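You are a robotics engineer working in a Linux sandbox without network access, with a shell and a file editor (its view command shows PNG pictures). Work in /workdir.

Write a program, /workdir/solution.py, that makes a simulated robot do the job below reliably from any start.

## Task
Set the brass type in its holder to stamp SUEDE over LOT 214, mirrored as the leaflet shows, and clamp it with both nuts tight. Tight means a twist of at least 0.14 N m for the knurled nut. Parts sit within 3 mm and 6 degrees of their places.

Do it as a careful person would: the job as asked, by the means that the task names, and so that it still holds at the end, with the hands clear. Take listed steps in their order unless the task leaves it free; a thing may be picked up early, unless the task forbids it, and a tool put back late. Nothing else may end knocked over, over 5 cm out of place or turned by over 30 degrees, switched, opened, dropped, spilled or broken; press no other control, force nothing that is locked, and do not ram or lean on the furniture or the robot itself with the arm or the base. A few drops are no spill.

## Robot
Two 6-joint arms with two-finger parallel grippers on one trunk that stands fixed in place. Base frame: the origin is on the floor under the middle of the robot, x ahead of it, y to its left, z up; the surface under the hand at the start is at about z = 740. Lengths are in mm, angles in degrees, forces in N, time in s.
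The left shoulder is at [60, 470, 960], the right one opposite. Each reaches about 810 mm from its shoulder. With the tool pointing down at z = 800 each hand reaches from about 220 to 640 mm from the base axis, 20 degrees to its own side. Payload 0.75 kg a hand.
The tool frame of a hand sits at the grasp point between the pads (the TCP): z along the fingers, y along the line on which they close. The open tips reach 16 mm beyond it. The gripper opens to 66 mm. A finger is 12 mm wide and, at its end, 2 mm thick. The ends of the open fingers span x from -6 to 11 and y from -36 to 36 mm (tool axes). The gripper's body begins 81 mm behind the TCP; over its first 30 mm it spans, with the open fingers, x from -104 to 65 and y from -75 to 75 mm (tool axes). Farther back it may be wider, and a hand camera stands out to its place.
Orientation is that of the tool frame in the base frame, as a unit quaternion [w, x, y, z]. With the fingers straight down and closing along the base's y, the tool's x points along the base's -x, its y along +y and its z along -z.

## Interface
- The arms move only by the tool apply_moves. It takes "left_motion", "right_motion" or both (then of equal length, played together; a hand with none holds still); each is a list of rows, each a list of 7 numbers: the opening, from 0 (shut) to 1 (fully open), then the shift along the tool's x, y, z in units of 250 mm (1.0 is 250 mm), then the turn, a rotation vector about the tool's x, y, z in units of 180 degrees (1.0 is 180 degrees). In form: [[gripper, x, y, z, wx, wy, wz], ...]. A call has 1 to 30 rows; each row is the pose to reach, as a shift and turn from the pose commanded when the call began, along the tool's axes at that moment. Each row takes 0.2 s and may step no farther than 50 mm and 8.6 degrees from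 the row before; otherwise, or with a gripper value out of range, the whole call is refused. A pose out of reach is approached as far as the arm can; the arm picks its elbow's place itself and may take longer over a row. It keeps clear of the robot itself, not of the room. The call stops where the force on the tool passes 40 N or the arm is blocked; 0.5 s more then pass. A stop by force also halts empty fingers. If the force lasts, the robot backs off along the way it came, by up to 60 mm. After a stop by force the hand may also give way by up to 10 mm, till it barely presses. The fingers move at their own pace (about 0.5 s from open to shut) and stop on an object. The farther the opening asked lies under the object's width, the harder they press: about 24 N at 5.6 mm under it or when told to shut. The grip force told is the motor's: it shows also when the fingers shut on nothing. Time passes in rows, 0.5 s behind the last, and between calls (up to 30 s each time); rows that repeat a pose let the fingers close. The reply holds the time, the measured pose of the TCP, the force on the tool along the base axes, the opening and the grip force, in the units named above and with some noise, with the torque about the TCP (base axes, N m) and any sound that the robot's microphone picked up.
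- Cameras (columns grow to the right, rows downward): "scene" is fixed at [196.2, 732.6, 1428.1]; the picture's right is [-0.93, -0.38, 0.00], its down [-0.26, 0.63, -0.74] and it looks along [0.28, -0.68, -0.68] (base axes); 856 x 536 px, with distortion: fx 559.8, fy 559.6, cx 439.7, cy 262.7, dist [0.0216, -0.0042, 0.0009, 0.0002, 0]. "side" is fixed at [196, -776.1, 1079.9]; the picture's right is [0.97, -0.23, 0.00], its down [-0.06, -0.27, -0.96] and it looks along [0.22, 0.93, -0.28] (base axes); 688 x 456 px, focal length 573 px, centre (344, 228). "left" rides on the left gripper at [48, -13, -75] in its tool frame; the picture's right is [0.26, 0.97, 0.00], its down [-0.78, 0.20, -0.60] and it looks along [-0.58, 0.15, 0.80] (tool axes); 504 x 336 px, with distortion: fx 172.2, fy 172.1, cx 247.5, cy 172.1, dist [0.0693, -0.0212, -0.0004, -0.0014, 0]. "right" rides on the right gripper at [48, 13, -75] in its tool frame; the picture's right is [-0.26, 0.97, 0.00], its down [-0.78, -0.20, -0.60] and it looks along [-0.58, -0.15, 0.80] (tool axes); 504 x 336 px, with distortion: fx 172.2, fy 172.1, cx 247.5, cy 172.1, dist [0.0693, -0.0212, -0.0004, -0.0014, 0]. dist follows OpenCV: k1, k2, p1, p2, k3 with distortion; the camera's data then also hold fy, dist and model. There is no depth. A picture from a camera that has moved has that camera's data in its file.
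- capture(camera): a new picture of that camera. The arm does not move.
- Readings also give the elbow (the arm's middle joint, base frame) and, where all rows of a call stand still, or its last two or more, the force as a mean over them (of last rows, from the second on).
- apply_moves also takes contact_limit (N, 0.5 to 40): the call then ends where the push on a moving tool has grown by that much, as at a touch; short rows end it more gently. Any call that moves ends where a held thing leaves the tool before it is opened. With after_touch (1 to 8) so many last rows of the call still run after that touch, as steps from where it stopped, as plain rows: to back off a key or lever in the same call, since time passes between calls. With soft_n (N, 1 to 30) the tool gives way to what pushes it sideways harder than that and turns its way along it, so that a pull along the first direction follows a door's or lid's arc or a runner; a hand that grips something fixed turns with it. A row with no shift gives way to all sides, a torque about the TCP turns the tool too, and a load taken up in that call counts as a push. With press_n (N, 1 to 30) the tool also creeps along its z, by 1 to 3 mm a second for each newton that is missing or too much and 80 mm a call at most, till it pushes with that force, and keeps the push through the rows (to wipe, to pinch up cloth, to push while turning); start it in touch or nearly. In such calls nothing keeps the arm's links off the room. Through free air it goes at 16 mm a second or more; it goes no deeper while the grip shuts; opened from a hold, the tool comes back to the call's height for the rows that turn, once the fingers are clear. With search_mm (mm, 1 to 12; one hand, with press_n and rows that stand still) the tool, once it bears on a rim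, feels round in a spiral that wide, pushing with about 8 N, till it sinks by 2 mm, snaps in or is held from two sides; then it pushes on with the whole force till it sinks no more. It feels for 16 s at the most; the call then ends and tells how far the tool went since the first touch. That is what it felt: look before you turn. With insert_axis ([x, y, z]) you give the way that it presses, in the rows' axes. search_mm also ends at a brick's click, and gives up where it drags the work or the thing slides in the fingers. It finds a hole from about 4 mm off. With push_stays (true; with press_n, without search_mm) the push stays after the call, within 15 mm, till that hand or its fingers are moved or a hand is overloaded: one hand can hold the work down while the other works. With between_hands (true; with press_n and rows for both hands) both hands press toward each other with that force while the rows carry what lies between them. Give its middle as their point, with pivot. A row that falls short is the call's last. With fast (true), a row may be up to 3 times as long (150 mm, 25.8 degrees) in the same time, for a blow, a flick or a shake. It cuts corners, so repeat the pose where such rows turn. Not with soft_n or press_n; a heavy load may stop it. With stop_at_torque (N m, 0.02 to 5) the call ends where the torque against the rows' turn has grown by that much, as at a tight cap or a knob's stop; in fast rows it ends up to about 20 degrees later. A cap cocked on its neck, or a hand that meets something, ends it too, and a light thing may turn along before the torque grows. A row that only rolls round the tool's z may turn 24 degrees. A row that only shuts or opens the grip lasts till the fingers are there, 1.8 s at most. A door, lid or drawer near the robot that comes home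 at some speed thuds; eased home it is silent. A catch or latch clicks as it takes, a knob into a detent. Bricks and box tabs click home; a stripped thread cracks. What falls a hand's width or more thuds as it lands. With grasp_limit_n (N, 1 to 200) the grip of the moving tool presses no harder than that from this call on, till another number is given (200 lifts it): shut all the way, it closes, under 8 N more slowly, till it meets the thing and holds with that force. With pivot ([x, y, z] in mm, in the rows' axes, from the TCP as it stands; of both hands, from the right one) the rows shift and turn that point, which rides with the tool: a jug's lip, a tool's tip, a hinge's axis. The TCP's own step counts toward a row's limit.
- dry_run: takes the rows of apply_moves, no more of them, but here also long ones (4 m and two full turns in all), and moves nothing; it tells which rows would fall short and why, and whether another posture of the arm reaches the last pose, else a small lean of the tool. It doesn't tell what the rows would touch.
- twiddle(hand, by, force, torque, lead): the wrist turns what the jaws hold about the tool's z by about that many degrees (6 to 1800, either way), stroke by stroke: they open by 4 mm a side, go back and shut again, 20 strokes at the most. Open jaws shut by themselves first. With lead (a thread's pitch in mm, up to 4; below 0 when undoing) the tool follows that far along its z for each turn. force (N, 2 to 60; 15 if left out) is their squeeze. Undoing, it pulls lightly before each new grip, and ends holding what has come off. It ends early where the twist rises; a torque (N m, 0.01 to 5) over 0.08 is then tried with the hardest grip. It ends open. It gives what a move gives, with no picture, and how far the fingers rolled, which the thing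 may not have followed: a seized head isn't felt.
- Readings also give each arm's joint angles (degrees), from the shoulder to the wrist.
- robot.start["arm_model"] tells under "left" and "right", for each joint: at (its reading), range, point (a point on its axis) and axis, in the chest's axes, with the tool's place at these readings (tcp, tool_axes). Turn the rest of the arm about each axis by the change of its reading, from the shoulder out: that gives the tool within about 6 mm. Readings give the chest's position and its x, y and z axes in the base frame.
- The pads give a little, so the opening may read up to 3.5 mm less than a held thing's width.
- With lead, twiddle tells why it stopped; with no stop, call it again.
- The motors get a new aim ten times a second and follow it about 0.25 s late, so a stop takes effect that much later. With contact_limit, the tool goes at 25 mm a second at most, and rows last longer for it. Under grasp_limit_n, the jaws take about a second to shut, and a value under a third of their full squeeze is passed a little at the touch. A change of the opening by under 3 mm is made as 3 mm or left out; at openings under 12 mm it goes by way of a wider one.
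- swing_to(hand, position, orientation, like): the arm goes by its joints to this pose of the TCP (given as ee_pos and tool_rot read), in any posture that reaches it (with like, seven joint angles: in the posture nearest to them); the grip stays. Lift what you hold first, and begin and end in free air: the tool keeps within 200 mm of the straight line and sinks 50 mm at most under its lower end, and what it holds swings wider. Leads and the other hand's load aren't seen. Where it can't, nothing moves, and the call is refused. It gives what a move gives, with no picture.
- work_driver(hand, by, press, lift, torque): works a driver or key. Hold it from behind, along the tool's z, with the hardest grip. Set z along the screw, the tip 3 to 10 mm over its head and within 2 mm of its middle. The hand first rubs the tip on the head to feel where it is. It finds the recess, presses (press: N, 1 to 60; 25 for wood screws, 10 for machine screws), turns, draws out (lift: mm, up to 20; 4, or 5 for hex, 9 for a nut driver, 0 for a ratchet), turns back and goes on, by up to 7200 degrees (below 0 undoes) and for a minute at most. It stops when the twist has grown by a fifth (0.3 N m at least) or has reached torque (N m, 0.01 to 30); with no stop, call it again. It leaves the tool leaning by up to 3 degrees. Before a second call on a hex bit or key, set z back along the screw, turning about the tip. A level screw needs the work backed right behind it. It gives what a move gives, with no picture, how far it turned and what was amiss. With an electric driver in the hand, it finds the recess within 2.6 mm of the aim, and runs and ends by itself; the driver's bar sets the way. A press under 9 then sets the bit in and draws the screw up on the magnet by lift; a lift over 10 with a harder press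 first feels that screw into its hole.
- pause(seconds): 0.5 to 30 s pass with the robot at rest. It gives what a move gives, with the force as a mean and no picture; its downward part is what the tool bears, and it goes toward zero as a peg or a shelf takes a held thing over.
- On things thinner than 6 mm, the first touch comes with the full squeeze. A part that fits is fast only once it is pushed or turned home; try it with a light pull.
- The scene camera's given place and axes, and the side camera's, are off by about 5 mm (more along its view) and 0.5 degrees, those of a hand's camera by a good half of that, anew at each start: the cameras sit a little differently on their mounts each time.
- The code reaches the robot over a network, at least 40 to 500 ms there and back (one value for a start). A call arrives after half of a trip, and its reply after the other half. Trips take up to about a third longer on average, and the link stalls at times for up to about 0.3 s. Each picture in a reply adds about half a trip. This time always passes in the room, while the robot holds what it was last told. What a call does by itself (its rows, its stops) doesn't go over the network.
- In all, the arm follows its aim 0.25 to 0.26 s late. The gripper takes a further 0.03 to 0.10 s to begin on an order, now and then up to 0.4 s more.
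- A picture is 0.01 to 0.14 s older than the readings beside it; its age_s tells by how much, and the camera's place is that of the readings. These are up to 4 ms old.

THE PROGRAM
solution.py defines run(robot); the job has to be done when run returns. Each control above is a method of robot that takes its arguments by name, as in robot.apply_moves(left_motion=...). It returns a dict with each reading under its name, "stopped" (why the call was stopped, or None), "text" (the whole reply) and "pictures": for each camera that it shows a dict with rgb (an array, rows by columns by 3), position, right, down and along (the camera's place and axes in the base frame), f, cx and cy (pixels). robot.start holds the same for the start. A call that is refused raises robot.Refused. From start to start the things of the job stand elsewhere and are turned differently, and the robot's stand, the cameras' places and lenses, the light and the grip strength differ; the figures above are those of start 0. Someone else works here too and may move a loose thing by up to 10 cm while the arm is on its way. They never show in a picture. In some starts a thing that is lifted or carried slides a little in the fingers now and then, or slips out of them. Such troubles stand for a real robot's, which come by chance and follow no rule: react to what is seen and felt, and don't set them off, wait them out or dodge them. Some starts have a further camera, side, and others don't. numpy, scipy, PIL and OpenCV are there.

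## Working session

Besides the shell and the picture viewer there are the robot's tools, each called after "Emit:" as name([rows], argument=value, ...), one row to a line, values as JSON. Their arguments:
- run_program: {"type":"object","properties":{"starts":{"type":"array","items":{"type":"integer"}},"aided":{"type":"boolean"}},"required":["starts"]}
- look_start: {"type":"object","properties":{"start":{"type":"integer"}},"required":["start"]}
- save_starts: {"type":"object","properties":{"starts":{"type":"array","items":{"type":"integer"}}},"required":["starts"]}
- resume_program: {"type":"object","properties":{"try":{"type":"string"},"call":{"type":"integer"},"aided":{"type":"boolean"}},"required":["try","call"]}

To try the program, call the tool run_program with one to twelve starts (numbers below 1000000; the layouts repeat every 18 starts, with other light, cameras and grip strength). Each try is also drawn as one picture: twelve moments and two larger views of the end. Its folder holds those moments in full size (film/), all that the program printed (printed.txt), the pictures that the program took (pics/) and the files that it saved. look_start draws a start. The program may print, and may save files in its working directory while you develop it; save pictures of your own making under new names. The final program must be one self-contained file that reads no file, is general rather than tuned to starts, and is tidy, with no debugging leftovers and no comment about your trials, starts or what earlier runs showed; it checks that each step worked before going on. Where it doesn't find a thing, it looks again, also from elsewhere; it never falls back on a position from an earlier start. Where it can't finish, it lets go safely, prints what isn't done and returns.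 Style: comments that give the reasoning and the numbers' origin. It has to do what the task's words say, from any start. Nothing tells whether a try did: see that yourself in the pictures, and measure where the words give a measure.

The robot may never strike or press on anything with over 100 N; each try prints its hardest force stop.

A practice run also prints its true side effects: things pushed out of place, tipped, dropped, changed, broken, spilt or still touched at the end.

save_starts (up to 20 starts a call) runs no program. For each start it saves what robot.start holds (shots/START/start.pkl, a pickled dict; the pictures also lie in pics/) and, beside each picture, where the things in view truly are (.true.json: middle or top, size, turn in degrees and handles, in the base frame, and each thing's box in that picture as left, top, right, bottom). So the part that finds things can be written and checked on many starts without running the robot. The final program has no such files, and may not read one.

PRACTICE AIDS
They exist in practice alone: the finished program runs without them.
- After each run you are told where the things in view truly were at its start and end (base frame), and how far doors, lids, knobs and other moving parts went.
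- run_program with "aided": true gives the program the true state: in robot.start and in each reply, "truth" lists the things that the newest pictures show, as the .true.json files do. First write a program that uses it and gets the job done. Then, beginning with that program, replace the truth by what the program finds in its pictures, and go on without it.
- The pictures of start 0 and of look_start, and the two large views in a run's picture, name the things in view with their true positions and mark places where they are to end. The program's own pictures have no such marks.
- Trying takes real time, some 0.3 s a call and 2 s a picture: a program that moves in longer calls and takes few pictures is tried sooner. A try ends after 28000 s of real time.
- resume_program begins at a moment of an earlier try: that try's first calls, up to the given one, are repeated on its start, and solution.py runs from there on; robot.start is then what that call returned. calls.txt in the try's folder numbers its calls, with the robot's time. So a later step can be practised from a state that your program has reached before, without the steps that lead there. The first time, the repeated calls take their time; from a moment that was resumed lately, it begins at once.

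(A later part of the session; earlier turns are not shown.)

```bash
cd /workdir && cat src/40_shapes.py src/45_fit.py src/50_find.py src/55_layout.py
```

```text
# ---------------------------------------------------------------- shapes

def outline_marks(outline, z, spacing):
    """Points along a closed outline at height z, each with the outline's direction there."""
    corners = np.c_[outline, np.full(len(outline), z)]
    return np.vstack([line_marks(a, b, spacing) for a, b in zip(corners, np.roll(corners, -1, 0))])


def line_marks(a, b, spacing):
    a, b = np.asarray(a, float), np.asarray(b, float)
    count = max(round(norm(b - a) / spacing), 1)
    return np.c_[a + np.outer((np.arange(count) + 0.5) / count, b - a), [unit(b - a)] * count]


def rectangle(x0, x1, y0, y1):
    return np.array([[x0, y0], [x1, y0], [x1, y1], [x0, y1]], float)


def circle(diameter, x=0.0, y=0.0, corners=20):
    a = np.arange(corners) * 2 * np.pi / corners
    return np.c_[x + np.cos(a) * diameter / 2, y + np.sin(a) * diameter / 2]


class Prism:
    """A convex outline (anticlockwise) drawn up from z0 to z1."""

    def __init__(self, outline, z0, z1):
        self.outline, self.z0, self.z1 = outline, z0, z1
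        self.corners = np.vstack([np.c_[outline, np.full(len(outline), z)] for z in (z0, z1)])
        sides = unit(np.roll(outline, -1, 0) - outline)[:, ::-1] * [1, -1]
        self.normals = np.vstack([np.c_[sides, np.zeros(len(sides))], Z, -Z])
        self.offsets = (self.corners @ self.normals.T).max(0)

    def edges(self, spacing):
        uprights = self.outline if len(self.outline) == 4 else []
        return np.vstack([outline_marks(self.outline, z, spacing) for z in (self.z0, self.z1)]
                         + [line_marks([*c, self.z0], [*c, self.z1], spacing) for c in uprights])

    def distance(self, points):
        """Beyond the nearest face; negative inside."""
        return (points @ self.normals.T - self.offsets).max(-1)

    def hides(self, points, eye):
        """Whether the lines of sight from the eye to the points pass through the solid."""
        room, rate = self.offsets - 0.15 - points @ self.normals.T, (eye - points) @ self.normals.T
        reach = room / np.where(abs(rate) < 1e-9, 1e-9, rate)
        return np.where(rate < 0, reach, 0).max(1) < np.where(rate >= 0, reach, 1).min(1)


class Shape:
    """Convex parts, and marks (point and direction) on the edges that a picture shows."""

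    def __init__(self, parts, marks):
        self.parts, self.marks = parts, np.vstack(marks)
        self.corners = np.vstack([part.corners for part in parts])

    def distance(self, points):
        return np.min([part.distance(points) for part in self.parts], axis=0)

    def hides(self, points, eye):
        return np.any([part.hides(points, eye) for part in self.parts], axis=0)


def box(x0, x1, y0, y1, z0, z1):
    return Prism(rectangle(x0, x1, y0, y1), z0, z1)


# Each sort's width (mm) and its mirrored glyph, traced from close pictures: outlines in tenths
# of a mm about the middle of the face, holes after a "/". B and 7 are spares, known only so
# that they are not taken for something else.
SORTS = {
    "S": (20, "-13,67 -41,56 -42,26 -19,36 -4,40 12,37 16,30 8,21 -21,6 -39,-8 -47,-25 -48,-37 "
              "-40,-52 -25,-62 0,-68 18,-67 46,-54 46,-22 21,-38 7,-42 -9,-40 -15,-32 -7,-20 "
              "24,-4 40,9 47,23 48,35 41,49 28,59 11,66"),
    "U": (22, "-70,67 -70,-17 -68,-32 -55,-50 -28,-64 0,-67 28,-64 55,-50 68,-32 70,-17 70,67 "
              "38,67 37,-21 28,-34 0,-40 -28,-34 -37,-21 -38,67"),
    "E": (19, "49,67 -49,67 -49,40 15,40 15,13 -47,13 -47,-12 15,-12 15,-41 -50,-41 -50,-67 49,-67"),
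    "D": (22, "75,67 3,67 -22,62 -48,50 -64,36 -75,11 -75,-11 -62,-38 -43,-54 -17,-64 10,-67 75,-67"
              "/41,40 -4,39 -26,31 -41,12 -41,-12 -26,-30 -2,-39 41,-41"),
    "L": (15, "51,67 17,67 17,-41 -52,-41 -52,-67 51,-67"),
    "O": (18, "0,67 -30,62 -54,48 -70,26 -76,0 -70,-26 -54,-48 -30,-62 0,-67 30,-62 54,-48 70,-26 "
              "76,0 70,26 54,48 30,62/0,41 -23,35 -40,20 -46,0 -40,-20 -23,-35 0,-41 23,-35 40,-20 "
              "46,0 40,20 23,35"),
    "T": (16, "-67,67 -67,41 -17,41 -17,-67 17,-67 17,41 67,41 67,67"),
    "2": (15, "50,54 24,66 1,67 -15,63 -34,50 -43,30 -41,11 -31,-10 -6,-41 -53,-41 -53,-67 55,-67 "
              "55,-58 8,-10 -5,7 -8,18 -5,32 8,38 24,36 50,19"),
    "1": (12, "-18,67 -18,-67 18,-67 18,67"),
    "4": (17, "-41,67 -41,0 -57,-2 -57,-27 -41,-28 -41,-67 -6,-67 -6,-28 58,-27 58,-11 -23,67"
              "/-7,14 7,-1 -7,-1"),
    "B": (21, "57,67 -5,67 -22,64 -40,51 -46,35 -38,8 -54,-7 -59,-26 -52,-48 -36,-60 -12,-67 57,-67"
              "/24,-12 -12,-12 -24,-26 -15,-39 24,-41/24,40 -3,40 -12,28 -2,15 24,14"),
    "7": (15, "-54,67 -54,59 17,-67 47,-56 -8,41 54,41 54,67"),
}
GLYPHS = {name: [np.array([p.split(",") for p in loop.split()], float) / 10
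                 for loop in outlines.split("/")] for name, (_, outlines) in SORTS.items()}
WIDTH = {"spacer": 9, **{name: width for name, (width, _) in SORTS.items()}}

# All further sizes were measured in pictures located on the grid.
BODY, FOOT, FOOT_HEIGHT, FACE = 16.0, 22.0, 7.8, 12.7       # FACE: glyph over a type's middle
NUT, NUT_HEIGHT = 22.0, 9.0
BAR_WIDTH, BAR_HEIGHT, STUD_X, STUD_HEIGHT = 20.6, 5.0, 82.0, 14.0
HOLDER_TOP, POCKET_END, POCKET_DEPTH, ROW_Y = MAT_Z + 23.7, 51.7, 8.0, 19.3
BOARD_TOP = MAT_Z + 10


def piece_shape(width, bottom, top, glyph=()):
    """A body on a wider foot, x along the row. Bevels make it look 0.2 mm smaller all round."""
    x, body, foot, step = width / 2 - 0.2, BODY / 2 - 0.2, FOOT / 2 - 0.2, bottom + FOOT_HEIGHT
    parts = [box(-x, x, -foot, foot, bottom, step), box(-x, x, -body, body, step, top)]
    marks = np.vstack([part.edges(1.8) for part in parts])
    marks = marks[(abs(marks[:, 2] - step) > 0.01) | (abs(marks[:, 1]) > body - 0.01)]
    return Shape(parts, [marks] + [outline_marks(loop, FACE, 0.9) for loop in glyph])


def nut_shape():
    disc = Prism(circle(NUT - 0.4), -NUT_HEIGHT / 2, NUT_HEIGHT / 2)
    return Shape([disc], [disc.edges(1.8)] + [outline_marks(circle(6.2), z, 1) for z in (disc.z0, disc.z1)])


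def bar_shape():
    bar = box(-95, 95, -BAR_WIDTH / 2, BAR_WIDTH / 2, -BAR_HEIGHT / 2, BAR_HEIGHT / 2)
    return Shape([bar], [bar.edges(4)] + [outline_marks(circle(7, x), bar.z1, 1) for x in (-STUD_X, STUD_X)])


def holder_shape():
    """Origin on top, between the studs; the red stripe lies toward -y."""
    block = box(-98, 98, -45.7, 39.5, MAT_Z - HOLDER_TOP, 0)
    studs = [Prism(circle(5.6, x, corners=12), 0, STUD_HEIGHT) for x in (-STUD_X, STUD_X)]
    marks = [outline_marks(block.outline, 0, 4), outline_marks(rectangle(-40, 40, -42.7, -35.7), 0.3, 1.5)]
    marks += [outline_marks(rectangle(-POCKET_END, POCKET_END, y - 11.75, y + 11.75), 0, 4)
              for y in (-ROW_Y, ROW_Y)]
    return Shape([block] + studs, marks + [outline_marks(stud.outline, stud.z1, 2) for stud in studs])


SHAPES = {name: piece_shape(WIDTH[name], -13, 10.6, GLYPHS[name]) for name in SORTS}
SHAPES.update(spacer=piece_shape(9, -10, 9.8), nut=nut_shape(), bar=bar_shape(), holder=holder_shape())
BLANKS = {width: piece_shape(width, -13, 10.6) for width in (12, 15, 17, 19, 22)}


class Thing:
    """A shape at a pose. A type whose glyph has not been read yet is named "type"."""

    def __init__(self, name, T, shape=None, score=1.0):
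        self.name, self.T, self.shape, self.score = name, T, shape or SHAPES[name], score
        self.kind = "type" if name in SORTS else name

    @property
    def at(self):
        return self.T[:3, 3]

    @property
    def corners(self):
        return apply(self.T, self.shape.corners)

    @property
    def solids(self):
        return [apply(self.T, part.corners) for part in self.shape.parts]

    def moved(self, by):
        return Thing(self.name, by @ self.T, self.shape, self.score)

    def distance(self, points):
        return self.shape.distance(apply(inv(self.T), points))

    def hides(self, points, eye):
        return self.shape.hides(apply(inv(self.T), points), apply(inv(self.T), eye))

    def beside(self, xy):
        """How far points lie outside its outline from above; negative inside."""
        outline = Prism(cv2.convexHull(np.float32(self.corners[:, :2]))[:, 0].astype(float), 0, 1)
        return (xy @ outline.normals[:-2, :2].T - outline.offsets[:-2]).max(-1)


# ---------------------------------------------------------------- fitting shapes to pictures

def edge_offsets(view, shape, T, reach):
    """For each visible mark: how far the strongest nearby edge lies from it (px), how clear
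    that edge is (0 to 1), the mark's place, and its pixel shift per mm of movement."""
    marks = shape.marks[~shape.hides(shape.marks[:, :3], apply(inv(T), view.eye))]
    points = apply(T, marks[:, :3])
    uv = view.pixels(points)
    keep = view.sees(uv)
    points, uv, marks = points[keep], uv[keep], marks[keep]
    if len(points) < 4:
        return np.zeros(0), np.zeros(0), np.zeros((0, 3)), np.zeros((0, 3))
    shifts = (view.pixels(points[:, None] + 0.1 * np.eye(3)) - uv[:, None]) / 0.1
    along = unit(np.einsum("ni,nij->nj", marks[:, 3:] @ T[:3, :3].T, shifts))
    normal = along[:, ::-1] * [1, -1]
    steps = np.arange(-reach - 1.5, reach + 1.6, 0.5)
    line = uv[:, None] + steps[:, None] * normal[:, None]
    colour = sum(sample(view.tone, line + k * along[:, None]) for k in (-1, 0, 1)) / 3
    contrast = norm(colour[:, 4:] - colour[:, :-4], axis=-1) * view.sees(line[:, 2:-2])
    steps, middle = steps[3:-3], contrast[:, 1:-1]
    peaks = middle * (middle >= contrast[:, :-2]) * (middle >= contrast[:, 2:])
    best = np.argmax(peaks * np.exp(-(steps / reach) ** 2), axis=1)
    rows = np.arange(len(best))
    before, top, after = (contrast[rows, best + k] for k in range(3))
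    offset = steps[best] + 0.25 * (before - after) / np.minimum(before - 2 * top + after, -1e-6)
    clarity = peaks[rows, best] ** 2 / (peaks[rows, best] ** 2 + 2.0 ** 2)
    return offset.clip(-reach, reach), clarity, points, np.einsum("nij,nj->ni", shifts, normal)


# How far a pose may be off: mm along three axes, then degrees about them.
FLAT, LOOSE = (4, 4, 0.1, 0.1, 0.1, 12), (4, 4, 3, 12, 12, 12)


def refine(views, shape, T, freedom, reaches=(6, 5, 4, 3, 2, 2), axes=None):
    """Moves a shape onto the edges in the views; returns its pose and how well they match.

    `freedom` counts in the shape's own axes unless others are given.
    """
    start, R = T, T[:3, :3] if axes is None else axes
    spread = np.maximum(np.r_[freedom[:3], rad(freedom[3:])], 1e-5)
    for reach in reaches:
        offset, clarity, points, gain = map(np.concatenate, zip(
            *(edge_offsets(view, shape, T, reach) for view in views)))
        if len(offset) < 10:
            return start, 0.0
        J = np.c_[gain @ R, np.cross(points - T[:3, 3], gain) @ R]
        moved = np.r_[(T - start)[:3, 3] @ R, turn_of(T[:3, :3] @ start[:3, :3].T) @ R]
        step = np.zeros(6)
        for _ in range(3):
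            w = clarity / (1 + ((offset - J @ step) / (0.4 * reach)) ** 2) ** 2
            step = np.linalg.solve((J.T * w) @ J + np.diag(spread ** -2),
                                   J.T @ (w * offset) - moved / spread ** 2)
        T = pose(T[:3, 3] + R @ step[:3], turn(R @ step[3:]) @ T[:3, :3])
    return T, np.mean(clarity * np.exp(-(offset - J @ step) ** 2 / 1.5))


# ---------------------------------------------------------------- finding things from above

class Plan:
    """A raster over the table; rows run along y, columns along x."""

    def __init__(self, low, high, cell):
        self.cell = cell
        self.xy = np.stack(np.meshgrid(*(np.arange(a, b, cell) for a, b in zip(low, high))), -1)

    def at_height(self, z):
        return np.dstack([self.xy, np.full(self.xy.shape[:2], z)])

    def painted(self, views, material, z, screen=None):
        """The share of a material at height z; near and steep views count most."""
        points, total, weight = self.at_height(z), 0, 1e-12
        for view in views:
            uv, sight = view.pixels(points), view.eye - points
            w = view.sees(uv) * (100 * sight[..., 2] / (sight ** 2).sum(-1)) ** 4
            if screen:
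                w *= ~screen.hides(points.reshape(-1, 3), view.eye).reshape(w.shape)
            total, weight = total + w * sample(view.classes[material], uv), weight + w
        return (total / weight / 255).astype(np.float32)

    def mean_over(self, shares, outline):
        """For each cell, the mean of the shares within an outline about it."""
        half = int(abs(outline).max() / self.cell) + 1
        kernel = np.zeros((2 * half + 1, 2 * half + 1), np.uint8)
        cv2.fillPoly(kernel, [np.int32((outline / self.cell + half) * 16)], 1, shift=4)
        return cv2.filter2D(shares, -1, np.float32(kernel / kernel.sum()), borderType=cv2.BORDER_CONSTANT)

    def best_place(self, patches, yaws, allowed, z):
        """The pose at which patches (shares, weight, x0, x1, y0, y1) sum highest, and that sum."""
        best = -np.inf, None
        for degrees in yaws:
            R = about(Z, degrees)
            score = allowed * sum(weight * self.mean_over(shares, rectangle(*span) @ R[:2, :2].T)
                                  for shares, weight, *span in patches)
            if score.max() > best[0]:
                best = score.max(), pose([*self.xy.reshape(-1, 2)[score.argmax()], z], R)
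        return best[::-1]

    def spots(self, layers, allowed, least):
        """Places, best first, where a patch the size of a piece stands out in one of the layers."""
        score = 0
        for shares in layers:
            inner, middle, outer = (self.mean_over(shares, circle(d)) for d in (16, 40, 50))
            score = np.maximum(score, inner - (outer * 50 ** 2 - middle * 40 ** 2) / (50 ** 2 - 40 ** 2))
        score = cv2.GaussianBlur(score, (0, 0), 3 / self.cell)
        peaks = allowed & (score > least) & (score == ndimage.maximum_filter(score, int(24 / self.cell)))
        return list(self.xy[peaks][np.argsort(-score[peaks])])


def windows(image, size):
    """All size x size cuts of a square image, one to a row, and each one's offset in cells."""
    cuts = np.lib.stride_tricks.sliding_window_view(image, (size, size))
    steps = np.arange(len(cuts)) - (len(cuts) - 1) / 2
    return np.float32(cuts.reshape(-1, size * size)), np.stack(np.meshgrid(steps, steps), -1).reshape(-1, 2)


def square(size, cell):
    steps = (np.arange(size) - (size - 1) / 2) * cell
    return np.dstack([*np.meshgrid(steps, steps), np.zeros((size, size))])


# ---- types, by their glyphs

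def face_picture(views, T, size, cell):
    """How pale the plane of a type's face is, averaged over the views that show it."""
    points, total, weight = apply(T, square(size, cell) + FACE * Z), 0, 1e-9
    for view in views:
        uv, sight = view.pixels(points), view.eye - T[:3, 3]
        w = view.sees(uv) * max(100 * sight @ T[:3, 2] / (sight @ sight), 0) ** 4
        total, weight = total + w * (sample(view.rgb, uv) @ [0, 1, -0.6]), weight + w
    return total / weight


@functools.lru_cache(None)
def stencil(name, degrees, size, cell):
    """A glyph with zero mean and unit norm over its face, and that face."""
    R, drawn = about(Z, degrees)[:2, :2], []
    for loops in (GLYPHS[name], [rectangle(0.9 - WIDTH[name] / 2, WIDTH[name] / 2 - 0.9, -7.3, 7.3)]):
        fine = np.zeros((6 * size, 6 * size), np.float32)
        cv2.fillPoly(fine, [np.int32((loop @ R.T / cell + size / 2) * 6) for loop in loops], 1)
        drawn.append(cv2.resize(cv2.GaussianBlur(fine, (0, 0), 2 / cell), (size, size),
                                interpolation=cv2.INTER_AREA).ravel())
    glyph, face = drawn[0], np.float32(drawn[1] > 0.5)
    return unit((glyph - glyph @ face / face.sum()) * face), face


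def likeness(cuts, choices, size, cell):
    """Correlation of each cut with each (name, degrees); faint pictures count less."""
    glyphs, faces = (np.array(a).T for a in zip(*(stencil(*c, size, cell) for c in choices)))
    area = faces.sum(0)
    return cuts @ glyphs / np.sqrt(cuts ** 2 @ faces - (cuts @ faces) ** 2 / area + 5 ** 2 * area)


def glyph_match(views, name, T):
    return likeness(face_picture(views, T, 56, 0.4).reshape(1, -1), [(name, 0)], 56, 0.4).item()


def read_face(views, T, yaws, freedom):
    """The type whose face lies in the plane of T's and within 9 mm of it, scored by its glyph."""
    choices = [(name, degrees) for name in SORTS for degrees in yaws]
    cuts, offsets = windows(face_picture(views, T, 56, 0.75), 32)
    scores = likeness(cuts, choices, 32, 0.75)
    found = []
    for k in np.argsort(-scores.max(0))[:6]:
        name, degrees = choices[k]
        guess = T @ pose([*offsets[scores[:, k].argmax()] * 0.75, 0], about(Z, degrees))
        for flip in (0, 180) if name == "S" else (0,):      # an S nearly fits upside down
            fitted = refine(views, SHAPES[name], guess @ pose(R=about(Z, flip)), freedom, (3, 2, 2, 2))[0]
            found.append(Thing(name, fitted, score=glyph_match(views, name, fitted)))
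    return max(found, key=lambda thing: thing.score)


# ---- anything in any posture, by its outline

def resting_ups(shape):
    """The directions, in its own axes, that point up when a shape lies on a flat top."""
    if len(shape.parts) == 1:
        return [Z, X]
    foot, body = shape.parts
    return [Z, X, unit(np.array([0, body.z1 - foot.z1, -(FOOT - BODY) / 2])), -Z]


def resting(shape, up, xy, ground, degrees=0):
    """The pose with that direction up and the lowest point on the ground."""
    axis = np.cross(up, Z) if abs(up[2]) < 0.999 else X
    R = about(Z, degrees) @ turn(unit(axis) * np.arccos(np.clip(up[2], -1, 1)))
    return pose([*xy, ground - (shape.corners @ up).min()], R)


def leaning_ups(shape):
    """Further directions, about 22 degrees apart; a half turn about z changes no outline."""
    if len(shape.parts) == 1:
        return [about(Y, a) @ Z for a in (22, 45, 68)]
    return [about(Z, b) @ about(Y, a) @ Z for a, count in ((22, 3), (45, 6), (68, 8), (90, 8), (112, 8), (135, 4))
            for b in np.arange(count) * 180 / count]


def colours(views, thing):
    """The share of each material on a thing, over the views that show it."""
    points = np.vstack([solid.mean(0) + k * (solid - solid.mean(0)) for solid in thing.solids for k in (0.4, 0.7)])
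    pixels = [view.pixels(points) for view in views]
    pixels = [(view, uv[view.sees(uv)]) for view, uv in zip(views, pixels)]
    count = 255 * max(sum(len(uv) for _, uv in pixels), 1)
    return {material: sum(sample(view.classes[material], uv).sum() for view, uv in pixels if len(uv)) / count
            for material in views[0].classes}


def looks_like(views, thing):
    share = colours(views, thing)
    return {"type": share["gold"] > 0.15 and share["brass"] > 0.4,
            "nut": share["black"] > 0.45 and share["gold"] < 0.15,
            "spacer": share["grey"] > 0.2 and share["gold"] < 0.15,
            "bar": share["blue"] > 0.4}[thing.kind]


def outline_scores(views, shape, material, poses):
    """How well each pose's outline, shifted by up to 10 mm, covers the material; and the shifts."""
    centre, size, cell, scores = poses[0][:3, 3], 48, 1.25, 0
    corners = [np.array([apply(T, part.corners) for T in poses]) for part in shape.parts]
    bar = 0.3 if material == "grey" else 0.5        # the spacer's sides mirror the mat
    for view in views:
        uv, eye = view.pixels(square(size + 16, cell) + centre), view.eye - centre
        shares = (sample(view.classes[material], uv) / 255 - bar) * view.sees(uv)
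        cuts, offsets = windows(shares * unit(eye)[2], size)
        drawn = np.zeros((len(poses), size, size), np.uint8)
        for part in corners:
            sight = part - view.eye
            flat = (eye[:2] - sight[..., :2] * eye[2] / sight[..., 2:]) / cell + (size - 1) / 2
            for canvas, points in zip(drawn, np.int32(flat * 16)):
                cv2.fillConvexPoly(canvas, cv2.convexHull(points), 1, shift=4)
        scores = scores + cuts @ np.float32(drawn.reshape(len(poses), -1).T)
    return scores, offsets * cell


def find_posture(views, name, xy, grounds):
    """A nut, the spacer or an unread type near xy, however it lies; scored by its edges."""
    shapes = list(BLANKS.values()) if name == "type" else [SHAPES[name]]
    material = {"type": "brass", "spacer": "grey", "nut": "black"}[name]
    typical, found = shapes[len(shapes) // 2], []
    for ups, keep in ((resting_ups(typical), 5), (leaning_ups(typical), 4)):
        level = len(ups) == len(resting_ups(typical))
        poses = [resting(typical, up, xy, ground, degrees)
                 for ground in grounds for up in ups for degrees in range(0, 360, 15)]
        scores, offsets = outline_scores(views, typical, material, poses)
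        chosen = []
        for k in np.argsort(-scores.max(0)):
            guess = shifted(poses[k], [*offsets[scores[:, k].argmax()], 0])
            if all(abs(guess[:3, :3] - T[:3, :3])[:, 2].max() > 0.3 or abs(guess[2, 3] - T[2, 3]) > 8
                   or (name != "nut" and abs(guess[:3, 0] @ T[:3, 0]) < 0.92) for T in chosen):
                chosen.append(guess)
                if len(chosen) == keep:
                    break
        for guess, shape in itertools.product(chosen, shapes):
            up = guess[2, :3]
            guess = shifted(guess, Z * ((typical.corners @ up).min() - (shape.corners @ up).min()))
            T, score = refine(views, shape, guess, FLAT if level else LOOSE, axes=np.eye(3))
            found.append(Thing(name, T, shape, score * (1 if level else 0.85)))
    return max(found, key=lambda thing: thing.score)


# ---------------------------------------------------------------- the bench's layout

def leaflet_shape():
    """An A3 sheet that leans back by 16 degrees, as a wedge: x back, y up, z along its edge."""
    wedge = Prism(np.array([[-4.0, 0], [140, 0], [140, 300], [78, 300]]), -213, 213)
    return Shape([wedge], [wedge.edges(50)])


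class Layout:
    """The mat and what stays where it is on it, found in pictures from above."""

    def __init__(self, views):
        eyes = np.array([view.eye for view in views])
        plan = Plan(eyes.min(0)[:2] - [120, 200], eyes.max(0)[:2] + [420, 200], 2.0)
        x, y = plan.xy.transpose(2, 0, 1)

        mat = plan.painted(views, "mat", MAT_Z)
        parts, _ = ndimage.label(ndimage.binary_opening(mat > 0.6, iterations=2))
        areas = np.bincount(parts.ravel())
        cells = plan.xy[(areas[parts] > 0.1 * areas[1:].max(initial=0)) & (parts > 0)]
        if len(cells) < 10000:
            raise Trouble("the mat is not in view")
        self.low, self.high = np.percentile(cells, [0.3, 99.7], axis=0) + [[-1], [1]]
        self.middle = (self.low + self.high) / 2
        on_mat = (abs(plan.xy - self.middle) < (self.high - self.low) / 2).all(-1)

        # The leaflet's white front edge is 420 mm long, with mat before it and at both ends.
        paper = plan.painted(views, "grey", MAT_Z + 3)
        front, score = plan.best_place(
            [(paper, 1, 0, 14, -210, 210), (paper, -1, -12, 0, -210, 210),
             (paper, -0.25, 0, 14, 210, 230), (paper, -0.25, 0, 14, -230, -210)],
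            np.arange(-15, 15.1), on_mat & (x > self.middle[0]), MAT_Z)
        if score < 0.4:
            raise Trouble("the leaflet is not in view")
        self.leaflet = Thing("leaflet", front @ pose(R=about(X, 90)), leaflet_shape())
        self.front = front

        wood = plan.painted(views, "wood", BOARD_TOP, self.leaflet)
        self.boards = []
        for side in (1, -1):
            T, score = plan.best_place([(wood, 1, -55, 55, -106, 106)], np.arange(-15, 15.1),
                                       on_mat & ((y - self.middle[1]) * side > 0), BOARD_TOP)
            if score > 0.6:
                board = box(-55, 55, -106, 106, MAT_Z - BOARD_TOP, 0)
                shape = Shape([board], [outline_marks(board.outline, 0, 5)])
                self.boards.append(Thing("board", refine(views, shape, T, FLAT)[0], shape))

        # The wall, and the neighbours' places: low things in front, their leaflets behind.
        (x0, y0), (x1, y1) = self.low, self.high
        blocks = [box(x1, x1 + 300, y0 - 600, y1 + 600, 0, 2000)]
        for start, end in ((y0 - 600, y0 - 75), (y1 + 55, y1 + 600)):
            blocks += [box(x0, x1, start, end, 0, MAT_Z + 60), box(x0 + 300, x1, start, end, 0, MAT_Z + 320)]
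        self.fixtures = [self.leaflet, *self.boards,
                         *(Thing("room", np.eye(4), Shape([b], [b.edges(999)])) for b in blocks)]

    def workspace(self, plan, beyond=0):
        """The cells on the mat, or just beside it, that the leaflet leaves free."""
        local = apply(inv(self.front), plan.at_height(MAT_Z))
        return ((plan.xy > self.low + [6, -beyond]).all(-1) & (plan.xy < self.high - [30, -beyond]).all(-1)
                & ((local[..., 0] < -12) | (abs(local[..., 1]) > 220)))

    def inside_board(self, xy):
        """How far points lie within a board's outline; negative outside."""
        return np.max([-board.beside(xy) for board in self.boards] + [np.full(np.shape(xy)[:-1], -99)], axis=0)

    def find_holder(self, views):
        plan = Plan(self.low, self.high, 2.0)
        red, grey = (plan.painted(views, name, HOLDER_TOP, self.leaflet) for name in ("red", "grey"))
        T, score = plan.best_place([(red, 1, -40, 40, -43, -35), (grey, 0.5, -95, 95, -30, 38)],
                                   range(0, 360, 5), self.workspace(plan), HOLDER_TOP)
        T, match = refine(views, SHAPES["holder"], T, FLAT)
        return Thing("holder", T, score=match) if score > 0.6 else None

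    def find_bar(self, views):
        plan = Plan(self.low, self.high, 2.0)
        z = MAT_Z + 18.5                # on its rest
        blue = plan.painted(views, "blue", z, self.leaflet)
        T, score = plan.best_place([(blue, 2, -95, 95, -10, 10), (blue, -1, -105, 105, -20, 20)],
                                   range(0, 180, 3), self.workspace(plan), z)
        T, match = refine(views, SHAPES["bar"], T, FLAT)
        return Thing("bar", T, score=match) if score > 0.4 else None
```

```bash
cd /workdir && cat src/60_bench.py src/65_plan.py
```

```text
# ---------------------------------------------------------------- moving about and looking

TRAVEL_Z = MAT_Z + 48       # 6 mm over the tallest loose thing: type set in the holder
STOCK = {"type": 13, "nut": 2, "spacer": 1}     # 11 sorts for the job and 2 spares


class Bench:
    """Both arms and what is known of the things on the table."""

    def __init__(self, robot):
        self.robot = robot
        self.arms = [Arm(robot, "left"), Arm(robot, "right")]
        self.layout = self.holder = self.rest = None
        self.loose = []         # types, spacer, bar and nuts that lie about
        self.fitted = []        # what is in or on the holder
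        self.active = None      # the one arm that is not parked
        self.held = None        # what it holds, posed in its tool frame
        self.random = np.random.default_rng(0)

    # ---- keeping clear

    def obstacles(self, skip=()):
        things = [*self.layout.fixtures, self.holder, self.rest, *self.loose, *self.fitted]
        return [thing for thing in things if thing and thing not in skip]

    def room(self, poses, gap, skip=(), load=None, floor=MAT_Z):
        """The least clearance (mm, up to 20) of the hand and its load at each of the tool poses."""
        local, extra = hand_points(gap)
        if load is not None:
            local, extra = np.vstack([local, load]), np.r_[extra, np.zeros(len(load))]
        poses = np.reshape(poses, (-1, 4, 4))
        points = local @ poses[:, :3, :3].transpose(0, 2, 1) + poses[:, None, :3, 3]
        least = (points[..., 2] - extra).min(1) - floor
        low, high = points.min((0, 1)), points.max((0, 1))
        for thing in self.obstacles(skip):
            a, b = thing.corners.min(0) - 26, thing.corners.max(0) + 26
            if (a < high).all() and (b > low).all():
                rows, columns = np.nonzero(((points > a) & (points < b)).all(-1))
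                np.minimum.at(least, rows, thing.distance(points[rows, columns]) - extra[columns])
        return np.minimum(least, 20)

    def grounds(self, xy):
        """The heights on which something at about xy may rest."""
        board, holder = self.layout.inside_board(xy), -self.holder.beside(xy)
        return ([MAT_Z] * int(max(board, holder) < 12) + [BOARD_TOP] * int(board > -12)
                + [HOLDER_TOP] * int(holder > -8) + [HOLDER_TOP - POCKET_DEPTH] * int(holder > 8))

    def free_spots(self, moving):
        """Places with room for a piece and the fingers, closest together where both arms reach."""
        layout = self.layout
        xy = Plan(layout.low + 35, layout.high - 35, 8.0).xy.reshape(-1, 2)
        others = [thing for thing in self.obstacles([moving]) if thing.name != "board"]
        depth = layout.inside_board(xy)
        xy = xy[(np.min([thing.beside(xy) for thing in others], 0) > 32) & ((depth > 22) | (depth < -30))]
        reach = np.max([norm(xy - arm.shoulder[:2], axis=1) for arm in self.arms], 0)
        spots = []
        for point in xy[np.argsort(reach)]:
            if len(spots) < 12 and all(norm(point - spot[:2]) > 36 + 6 * len(spots) for spot in spots):
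                spots.append(np.array([*point, self.grounds(point)[0]]))
        return spots

    def load_points(self):
        return self.held and apply(self.held.T, self.held.shape.marks[::3, :3])

    def hover(self, T, load=None, gap=OPEN):
        """The pose straight over T from which the hand may travel."""
        points = hand_points(gap)[0] if load is None else np.vstack([hand_points(gap)[0], load])
        return shifted(T, Z * max(TRAVEL_Z + 4 - apply(T, points)[:, 2].min(), 0))

    def use(self, arm):
        if self.active not in (None, arm):
            self.park(self.active)
        self.active = arm

    def park(self, arm):
        """Out to its own side, clear of the other arm and of the job."""
        goal = pose([250, arm.side * 410, 930], DOWN)
        if self.layout:
            self.travel(arm, goal, OPEN, ease=False)
        else:
            arm.swing(arm.joints_for(goal), OPEN, ease=False)
        self.active = None

    def travel(self, arm, goal, opening=None, ease=True):
        """Goes to a pose in free air by the lowest clear way, so that a slipping load falls little."""
        self.use(arm)
        load, gap = self.load_points(), max(arm.gap, opening or 0)
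        start = arm.tool
        ends = self.room([start, goal], gap, load=load, floor=TRAVEL_Z - 6)
        for back, lift in itertools.product((0, 60, 140), (0, 15, 35, 70, 120)):
            A, B = (shifted(T, lift * Z + back * unit(np.array([250, arm.shoulder[1] / 2, T[2, 3]]) - T[:3, 3]))
                    for T in (start, goal))
            if min(arm.slack(A) - min(arm.slack(start), 0), arm.slack(B)) < -2:
                continue
            legs = [arm.swing_path(arm.joints_for(A), arm.joints_for(B))]
            if lift or back:
                legs = [arm.line_path(start, A, 30), *legs, arm.line_path(B, goal, 25)]
            path = np.vstack(legs)
            if np.isnan(path).any():
                continue
            clear = self.room([arm.tool_at(q) for q in path], gap, load=load, floor=TRAVEL_Z - 6)
            if clear.min() > min(6, ends.min() - 1):
                return arm.follow(path, opening, ease)
        raise Trouble("no clear way for the arm")

    # ---- pictures

    def look_at(self, target, distance=110, earlier=()):
        """A picture of a point from about that far, from another side than the earlier views."""
        count, options = 1500, []
        for arm in self.arms:
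            uniform = self.random.uniform
            R = Rotation.from_euler("zyz", np.c_[uniform(-180, 180, count), uniform(0, 42, count),
                                                 uniform(-180, 180, count)], True).as_matrix() @ DOWN
            # The fingers hide the picture's lower half.
            ray = np.c_[uniform(-0.5, 0.5, count), uniform(-0.62, -0.3, count), np.ones(count)]
            ray = np.einsum("nij,nj->ni", R @ arm.camera[:3, :3], unit(ray))
            far = distance * uniform(1, 2, count)
            poses = np.tile(np.eye(4), (count, 1, 1))
            poses[:, :3, :3], poses[:, :3, 3] = R, target - ray * far[:, None] - R @ arm.camera[:3, 3]
            cost = (1.5 * far / distance + 6 * (ray[:, 2] + 0.85) ** 2 + 0.5 * (arm is not self.active)
                    + 0.3 * abs(arm.joints_for(poses) - arm.q).max(1))
            for view in earlier:
                cost += 2 * np.exp(-np.sum((ray - unit(target - view.eye)) ** 2, 1) / 0.3)
            usable = (arm.slack(poses) > 3) & (poses[:, 2, 3] > TRAVEL_Z + 18) & (ray[:, 2] < -0.55)
            options += [(cost[k], arm, poses[k]) for k in np.flatnonzero(usable)]
        for _, arm, T in sorted(options, key=lambda option: option[0])[:300]:
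            if self.room(T, OPEN, floor=TRAVEL_Z - 6) > 8:
                self.travel(arm, T, OPEN)
                return arm.look()
        raise Trouble("no place to look from")

    def look_round(self, target, distance, count, views=()):
        views = list(views)
        for _ in range(count):
            views.append(self.look_at(target, distance, views))
        return views

    def mat_middle(self):
        """Roughly where the mat lies sideways, from the first pictures."""
        ys = []
        for arm in self.arms:
            view = View(self.robot.start["pictures"][arm.name], arm.gains)
            pixels = np.argwhere(view.classes["mat"])[::20, ::-1]
            if len(pixels):
                rays = unit(view.rays(pixels)) @ view.T[:3, :3].T
                rays = rays[rays[:, 2] < -0.4]
                ys.extend(view.eye[1] + rays[:, 1] * (MAT_Z - view.eye[2]) / rays[:, 2])
        return np.percentile(ys, [1, 99]).mean() if ys else 0.0

    def sweep(self, arm, middle):
        """Pictures of an arm's half of the mat; the turns of the wrist also calibrate the arm."""
        self.use(arm)
        views = []
        for x, out, z, spin, lean in ((340, 330, 890, 0, 0), (390, 300, 880, 25, 25), (420, 250, 870, 100, 0),
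                                      (350, 190, 880, -20, 0), (400, 150, 890, -35, 25), (330, 40, 880, 20, 0),
                                      (400, 30, 900, 0, 25), (410, 140, 870, -90, 10), (420, 320, 870, -140, 0)):
            T = pose([x, middle + arm.side * out, z], about(Z, spin * arm.side) @ about(Y, -lean) @ DOWN)
            for _ in range(14):
                if arm.slack(T) > 1:
                    arm.swing(arm.joints_for(T), OPEN, ease=False)
                    views.append(arm.look())
                    break
                T = shifted(T, 15 * unit((arm.shoulder - T[:3, 3]) * [1, 1, 0]))
        if len(arm.sightings) < 4:
            raise Trouble(f"the {arm.name} camera cannot make out the mat's grid")
        for view in views:
            arm.place(view)
        return views

    def survey(self):
        """Calibrates the arms, maps the table and takes stock."""
        left, right = self.arms
        middle = self.mat_middle()
        for arm in self.arms:
            arm.resync()
        self.park(right)
        first = self.sweep(left, middle)
        right.fit[13:15] = left.fit[13:15]
        second = self.sweep(right, middle)
        self.agree(first, second)
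        views = first + second
        self.layout = Layout(views)
        self.find_fixed(views)
        for y in (self.layout.low[1] + 90, self.layout.high[1] - 90):       # beside the leaflet
            views.append(self.look_at(np.array([self.layout.high[0] - 130, y, MAT_Z]), 190))
        self.take_stock(views)

    def agree(self, first, second):
        """The grid repeats every 50 mm: shifts the right arm's frame to where both see the same."""
        eyes = np.array([view.eye[:2] for view in first + second]).mean(0)
        plan = Plan(eyes - [100, 250], eyes + [300, 250], 5.0)
        a, b = ([plan.painted(views, name, MAT_Z + 10) for name in ("wood", "red", "gold", "blue")]
                for views in (first, second))
        steps = max(itertools.product((-1, 0, 1), repeat=2),
                    key=lambda s: np.sum(a * np.roll(b, (10 * s[1], 10 * s[0]), (1, 2))))
        self.arms[1].fit[13:15] += 50 * np.array(steps)
        for view in second:
            self.arms[1].place(view)

    def find_fixed(self, views):
        self.holder = self.layout.find_holder(views)
        bar = self.layout.find_bar(views)
        if not self.holder or not bar:
            raise Trouble("the holder or the bar is not in view")
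        self.loose = [bar]
        rest = box(-104, 104, -20, 20, -18.5, -14), box(-60, 60, -20, 20, -18.5, -2.5)
        self.rest = Thing("rest", bar.T, Shape(rest, [rest[0].edges(50)]))

    # ---- taking stock

    def read_upright(self, views, xy):
        thing = max((read_face(views, pose([*xy, ground + 13]), range(0, 360, 10), FLAT)
                     for ground in self.grounds(xy)), key=lambda thing: thing.score)
        return thing if thing.score > 0.9 else None

    def recognise(self, views, kind, xy):
        """What the views show of that kind near xy, or None."""
        thing = kind == "type" and self.read_upright(views, xy)
        if thing:
            return thing
        thing = find_posture(views, kind, xy, self.grounds(xy))
        if kind == "type":
            read = read_face(views, thing.T, (0, 180), (2, 2, 2, 5, 5, 5))
            if read.score > 0.85:
                return read
        return thing if thing.score > 0.27 and looks_like(views, thing) else None

    def inspect(self, kind, xy):
        """Looks closely, from further sides as long as there is doubt."""
        views = []
        for count in (2, 1, 1):
            views = self.look_round(np.array([*xy, MAT_Z + 14]), 110, count, views)
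            thing = self.recognise(views, kind, xy)
            if thing and (thing.score > 0.9 or (len(views) > 2 and thing.score > 0.4)):
                break
        return thing

    def note(self, thing):
        """Adds a thing to the stock, in place of what was thought to be there."""
        self.loose = [other for other in self.loose if norm(other.at - thing.at) > 11] + [thing]

    def take_stock(self, views):
        plan = Plan(self.layout.low - [30, 80], self.layout.high + [0, 80], 2.0)
        free = self.layout.workspace(plan, 45)
        for thing in (self.holder, self.rest):
            free &= thing.beside(plan.xy) > 5
        def painted(material, z):
            return plan.painted(views, material, MAT_Z + z, self.layout.leaflet)
        spots = {"type": plan.spots([(painted("gold", 12) + painted("brass", 12)) / 2], free, 0.1),
                 "nut": plan.spots([painted("black", z) for z in (5, 15)], free, 0.15),
                 "spacer": plan.spots([painted("grey", z) for z in (9, 20, 30)], free, 0.06)}
        for xy in [xy for xy in spots["type"] if self.unclaimed(xy)][:self.lacking("type") + 6]:
            near = sorted(views, key=lambda view: norm(view.eye - [*xy, MAT_Z]))
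            near = [view for view in near if view.sees(view.pixels([[*xy, MAT_Z + 20]]))[0]][:4]
            thing = near and self.read_upright(near, xy)
            if thing:
                self.note(thing)
        for kind in ("nut", "type", "spacer"):
            fresh = [xy for xy in spots[kind] if self.unclaimed(xy)]
            for xy in fresh[:self.lacking(kind) + 5]:
                thing = self.lacking(kind) > 0 and self.unclaimed(xy) and self.inspect(kind, xy)
                if thing:
                    self.note(thing)

    def search(self, thing):
        """Looks for a thing round the place where it was."""
        if thing in self.loose:
            self.loose.remove(thing)
        self.take_stock(self.look_round(np.array([*thing.at[:2], MAT_Z]), 170, 3))

    def unclaimed(self, xy):
        return all(thing.beside(xy) > 5 for thing in self.loose)

    def lacking(self, kind):
        return STOCK[kind] - sum(thing.kind == kind for thing in self.loose + self.fitted)


# ---------------------------------------------------------------- planning how to move a thing

LEANS = np.arange(0, 360, 7.5)      # the directions of approach about a line of closing
APPROACH, RELEASE = 12.0, 7.0       # how much wider than a thing the fingers come and go
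EXTRA_MOVE = 3.0                    # the cost of a move; a lean of 30 degrees costs 1
# Places of the fingertips against the middle of a pinch: to the side of it, and past it.
FINGERTIPS = np.array(list(itertools.product((0, -2, 2, -4, 4), (0,), (4.5, 3.2, 2, 0.5, -1))))
LOOSE_HOLD = (FINGERTIPS[:, 0] / 7) ** 2 + ((4.5 - FINGERTIPS[:, 2]) / 6) ** 2
PALM_CORNERS = PALM[ConvexHull(PALM).vertices]


def pinches(thing):
    """Where the pads may take a thing: line of closing, middle and width, in its own axes."""
    if thing.name == "nut":
        return [(about(Z, a) @ Y, 0 * Z, NUT) for a in range(0, 360, 20)]
    if thing.name == "bar":         # in balance, and high: no finger fits between bar and type
        return [(s * Y, 3 * Z, BAR_WIDTH) for s in (1, -1)]
    body = thing.shape.parts[1]
    middle, width = Z * (body.z0 + body.z1) / 2, 2 * body.outline[1, 0] + 0.4
    return [(s * axis, middle, size) for axis, size in ((Y, BODY), (X, width)) for s in (1, -1)]


class Move(NamedTuple):
    """An arm takes a thing at the tool pose `grasp` and brings it to `target`."""

    arm: Arm
    grasp: np.ndarray       # in the thing's axes, like the line of closing
    line: np.ndarray
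    width: float
    target: np.ndarray
    rest: np.ndarray        # where the thing comes to rest from there
    final: bool


class Planner:
    """The cheapest chain of moves that takes a thing to one of its goals.

    Far places can be reached only with a leaning hand, and a piece that lies on its side must
    be stood up, so a thing may have to be put down on a free spot and taken anew. The states
    are its present pose, the goals and a set of such resting poses; a grip joins two states if
    it is within reach at both. Clearances are checked only along the best chain.
    """

    def __init__(self, bench, thing, goals, lean_cost=1.0, holds=None):
        self.bench, self.thing = bench, thing
        self.states = np.array([thing.T, *goals, *self.resting_poses()])
        self.final = np.isin(np.arange(len(self.states)), 1 + np.arange(len(goals)))
        self.grips = [(arm, pose(middle, np.array([np.cross(Z, axis), axis, -Z]).T @ about(Y, lean)), width)
                      for arm in bench.arms for axis, middle, width in holds or pinches(thing) for lean in LEANS]
        self.frames = np.array([frame for _, frame, _ in self.grips])
        self.checked = {}

        level = self.costs(self.states, np.eye(3))
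        self.take, self.put = level.copy(), level.copy()
        self.roll, self.tip = np.zeros(len(self.grips)), np.zeros(level.shape)
        # Taken a little askew, a thing turns flat to the pads.
        for degrees in (-24, -16, -8, 8, 16, 24) if thing.name == "bar" else (-12, 12):
            cost = self.costs(self.states[:1], about(X, degrees))[0] + abs(degrees) / 12
            self.roll[cost < self.take[0]], self.take[0] = degrees, np.minimum(cost, self.take[0])
        # Put down tipped about the line of closing, it falls onto its base, if that leaves
        # 8 degrees to toppling. The tool then stands as for a neighbouring lean.
        size = np.ptp(thing.shape.corners, axis=0)
        limit = deg(np.arctan2(np.where(abs(self.frames[:, 1, 1]) > 0.5, size[0], size[1]), size[2])) - 8
        for steps in range(-6, 7):
            cost = np.roll(level.reshape(-1, len(LEANS)), -steps, 1).reshape(level.shape) + abs(steps) / 2
            better = (cost < self.put) & (abs(steps) * LEANS[1] <= limit) & ~self.final[:, None]
            self.tip[better], self.put[better] = steps * LEANS[1], cost[better]
        self.put[0] = np.inf
        self.put[self.final] *= lean_cost
        if not goals:                   # it is only to be stood up, anywhere
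            self.final[1:] = self.states[1:, 2, 2] > 0.99
        self.take[0] += [0.2 * (arm is not bench.active) for arm, _, _ in self.grips]

    def resting_poses(self):
        if self.thing.name == "bar":
            return []
        shape = self.thing.shape
        if self.thing.name == "nut":
            ups, yaws = [Z, -Z], range(0, 360, 20)
        else:
            _, end, side, _ = resting_ups(shape)
            ups = [Z, end, -end, side, side * [1, -1, 1]] if tilt(self.thing.T) > 20 else [Z]
            yaws = range(0, 360, 30)
        return [resting(shape, up, spot[:2], spot[2], degrees)
                for spot in self.bench.free_spots(self.thing) for up in ups for degrees in yaws]

    def costs(self, states, twist):
        """For each state and grip, with the tool turned by `twist`: lean and nearness of limits."""
        T = states[:, None] @ (self.frames @ pose(R=twist) @ pose([-PAD_X, 0, 3 - TIP]))
        cost = np.full(T.shape[:2], np.inf)
        for arm in self.bench.arms:
            steep = (T[..., 2, 2] < -np.cos(rad(53))) & [grip[0] is arm for grip in self.grips]
            low = T[steep]
            slack = arm.slack(np.array([low, pose(45 * Z) @ low, low @ pose(-45 * Z)])).min(0)
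            palm = (low[:, 2, :3] @ PALM_CORNERS.T).min(1) + low[:, 2, 3] - MAT_Z
            lean = deg(np.arccos(-low[:, 2, 2].clip(-1, 1)))
            cost[steep] = np.where((slack > 0) & (palm > 7),
                                   (lean / 30) ** 2 + ramp(slack, 10, 0) + 2 * ramp(palm, 25, 7), np.inf)
        return cost

    def best_chain(self):
        """(from, grip, to) for each move, by value iteration; empty if there is none."""
        to_go = np.where(self.final, 0, np.inf)
        for _ in range(5):
            holding = (self.put + to_go[:, None]).min(0)
            to_go = np.where(self.final, 0, (self.take + holding).min(1) + EXTRA_MOVE)
        chain, state = [], 0
        while np.isfinite(to_go[0]) and not self.final[state]:
            grip = np.argmin(self.take[state] + holding)
            chain.append((state, grip, np.argmin(self.put[:, grip] + to_go)))
            state = chain[-1][2]
        return chain

    def target(self, state, grip):
        T, corners = self.states[state], self.thing.shape.corners
        R = about((T @ self.frames[grip])[:3, 1], self.tip[state, grip]) @ T[:3, :3]
        return pose(T[:3, 3] + Z * ((corners @ T[2, :3]).min() - (corners @ R[2]).min()), R)

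    def grasps(self, grip, askew):
        """The tool's poses in the thing's axes for each of the fingertips' places."""
        frame = self.frames[grip] @ pose(R=about(X, self.roll[grip] * askew))
        return frame @ [pose(place - [PAD_X, 0, TIP]) for place in FINGERTIPS]

    def crowding(self, taking, state, grip):
        """What each place of the fingertips costs at one end of a move; the best is charged once."""
        if (taking, state, grip) not in self.checked:
            width, grasps = self.grips[grip][2], self.grasps(grip, taking and state == 0)
            poses = (self.states[state] if taking else self.target(state, grip)) @ grasps
            wide = width + (APPROACH if taking else RELEASE)
            fingers = finger_points(width + 3, range(0, 24, 2)).reshape(-1, 3)
            usable = np.array([self.thing.shape.distance(apply(T, fingers)).min() > 1.4
                               for T in self.grasps(grip, False)])       # off the piece's own foot
            room = np.where(usable, 20.0, 0)
            # The open hand comes and goes along its fingers, the loaded one straight up and down.
            for height, (way, gap) in itertools.product((0, 7, 18, 35), ((-poses[0, :3, 2], wide), (Z, width + 2))):
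                if (room > 0.6).any():
                    raised = pose(way * height) @ poses[room > 0.6]
                    room[room > 0.6] = np.minimum(room[room > 0.6], self.bench.room(raised, gap, [self.thing]))
            cost = np.where(room > 0.6, 2 * ramp(room, 3, 0) ** 2, np.inf) + LOOSE_HOLD
            (self.take if taking else self.put)[state, grip] += max(cost.min() - 0.3, 0)
            self.checked[taking, state, grip] = cost
        return self.checked[taking, state, grip]

    def first_move(self):
        while len(self.checked) < 1500:
            chain, known = self.best_chain(), len(self.checked)
            if not chain:
                break
            costs = [self.crowding(True, start, grip) + self.crowding(False, end, grip)
                     for start, grip, end in chain]
            blocked = [link for link, cost in zip(chain, costs) if np.isinf(cost.min())]
            if len(self.checked) == known and blocked:      # each end is free, but not for one hold
                self.put[blocked[0][2], blocked[0][1]] = np.inf
            elif len(self.checked) == known:
                _, grip, end = chain[0]
                arm, frame, width = self.grips[grip]
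                return Move(arm, self.grasps(grip, True)[costs[0].argmin()], frame[:3, 1], width,
                            self.target(end, grip), self.states[end], self.final[end])
        raise Trouble(f"no way was found to move the {self.thing.name}")
```

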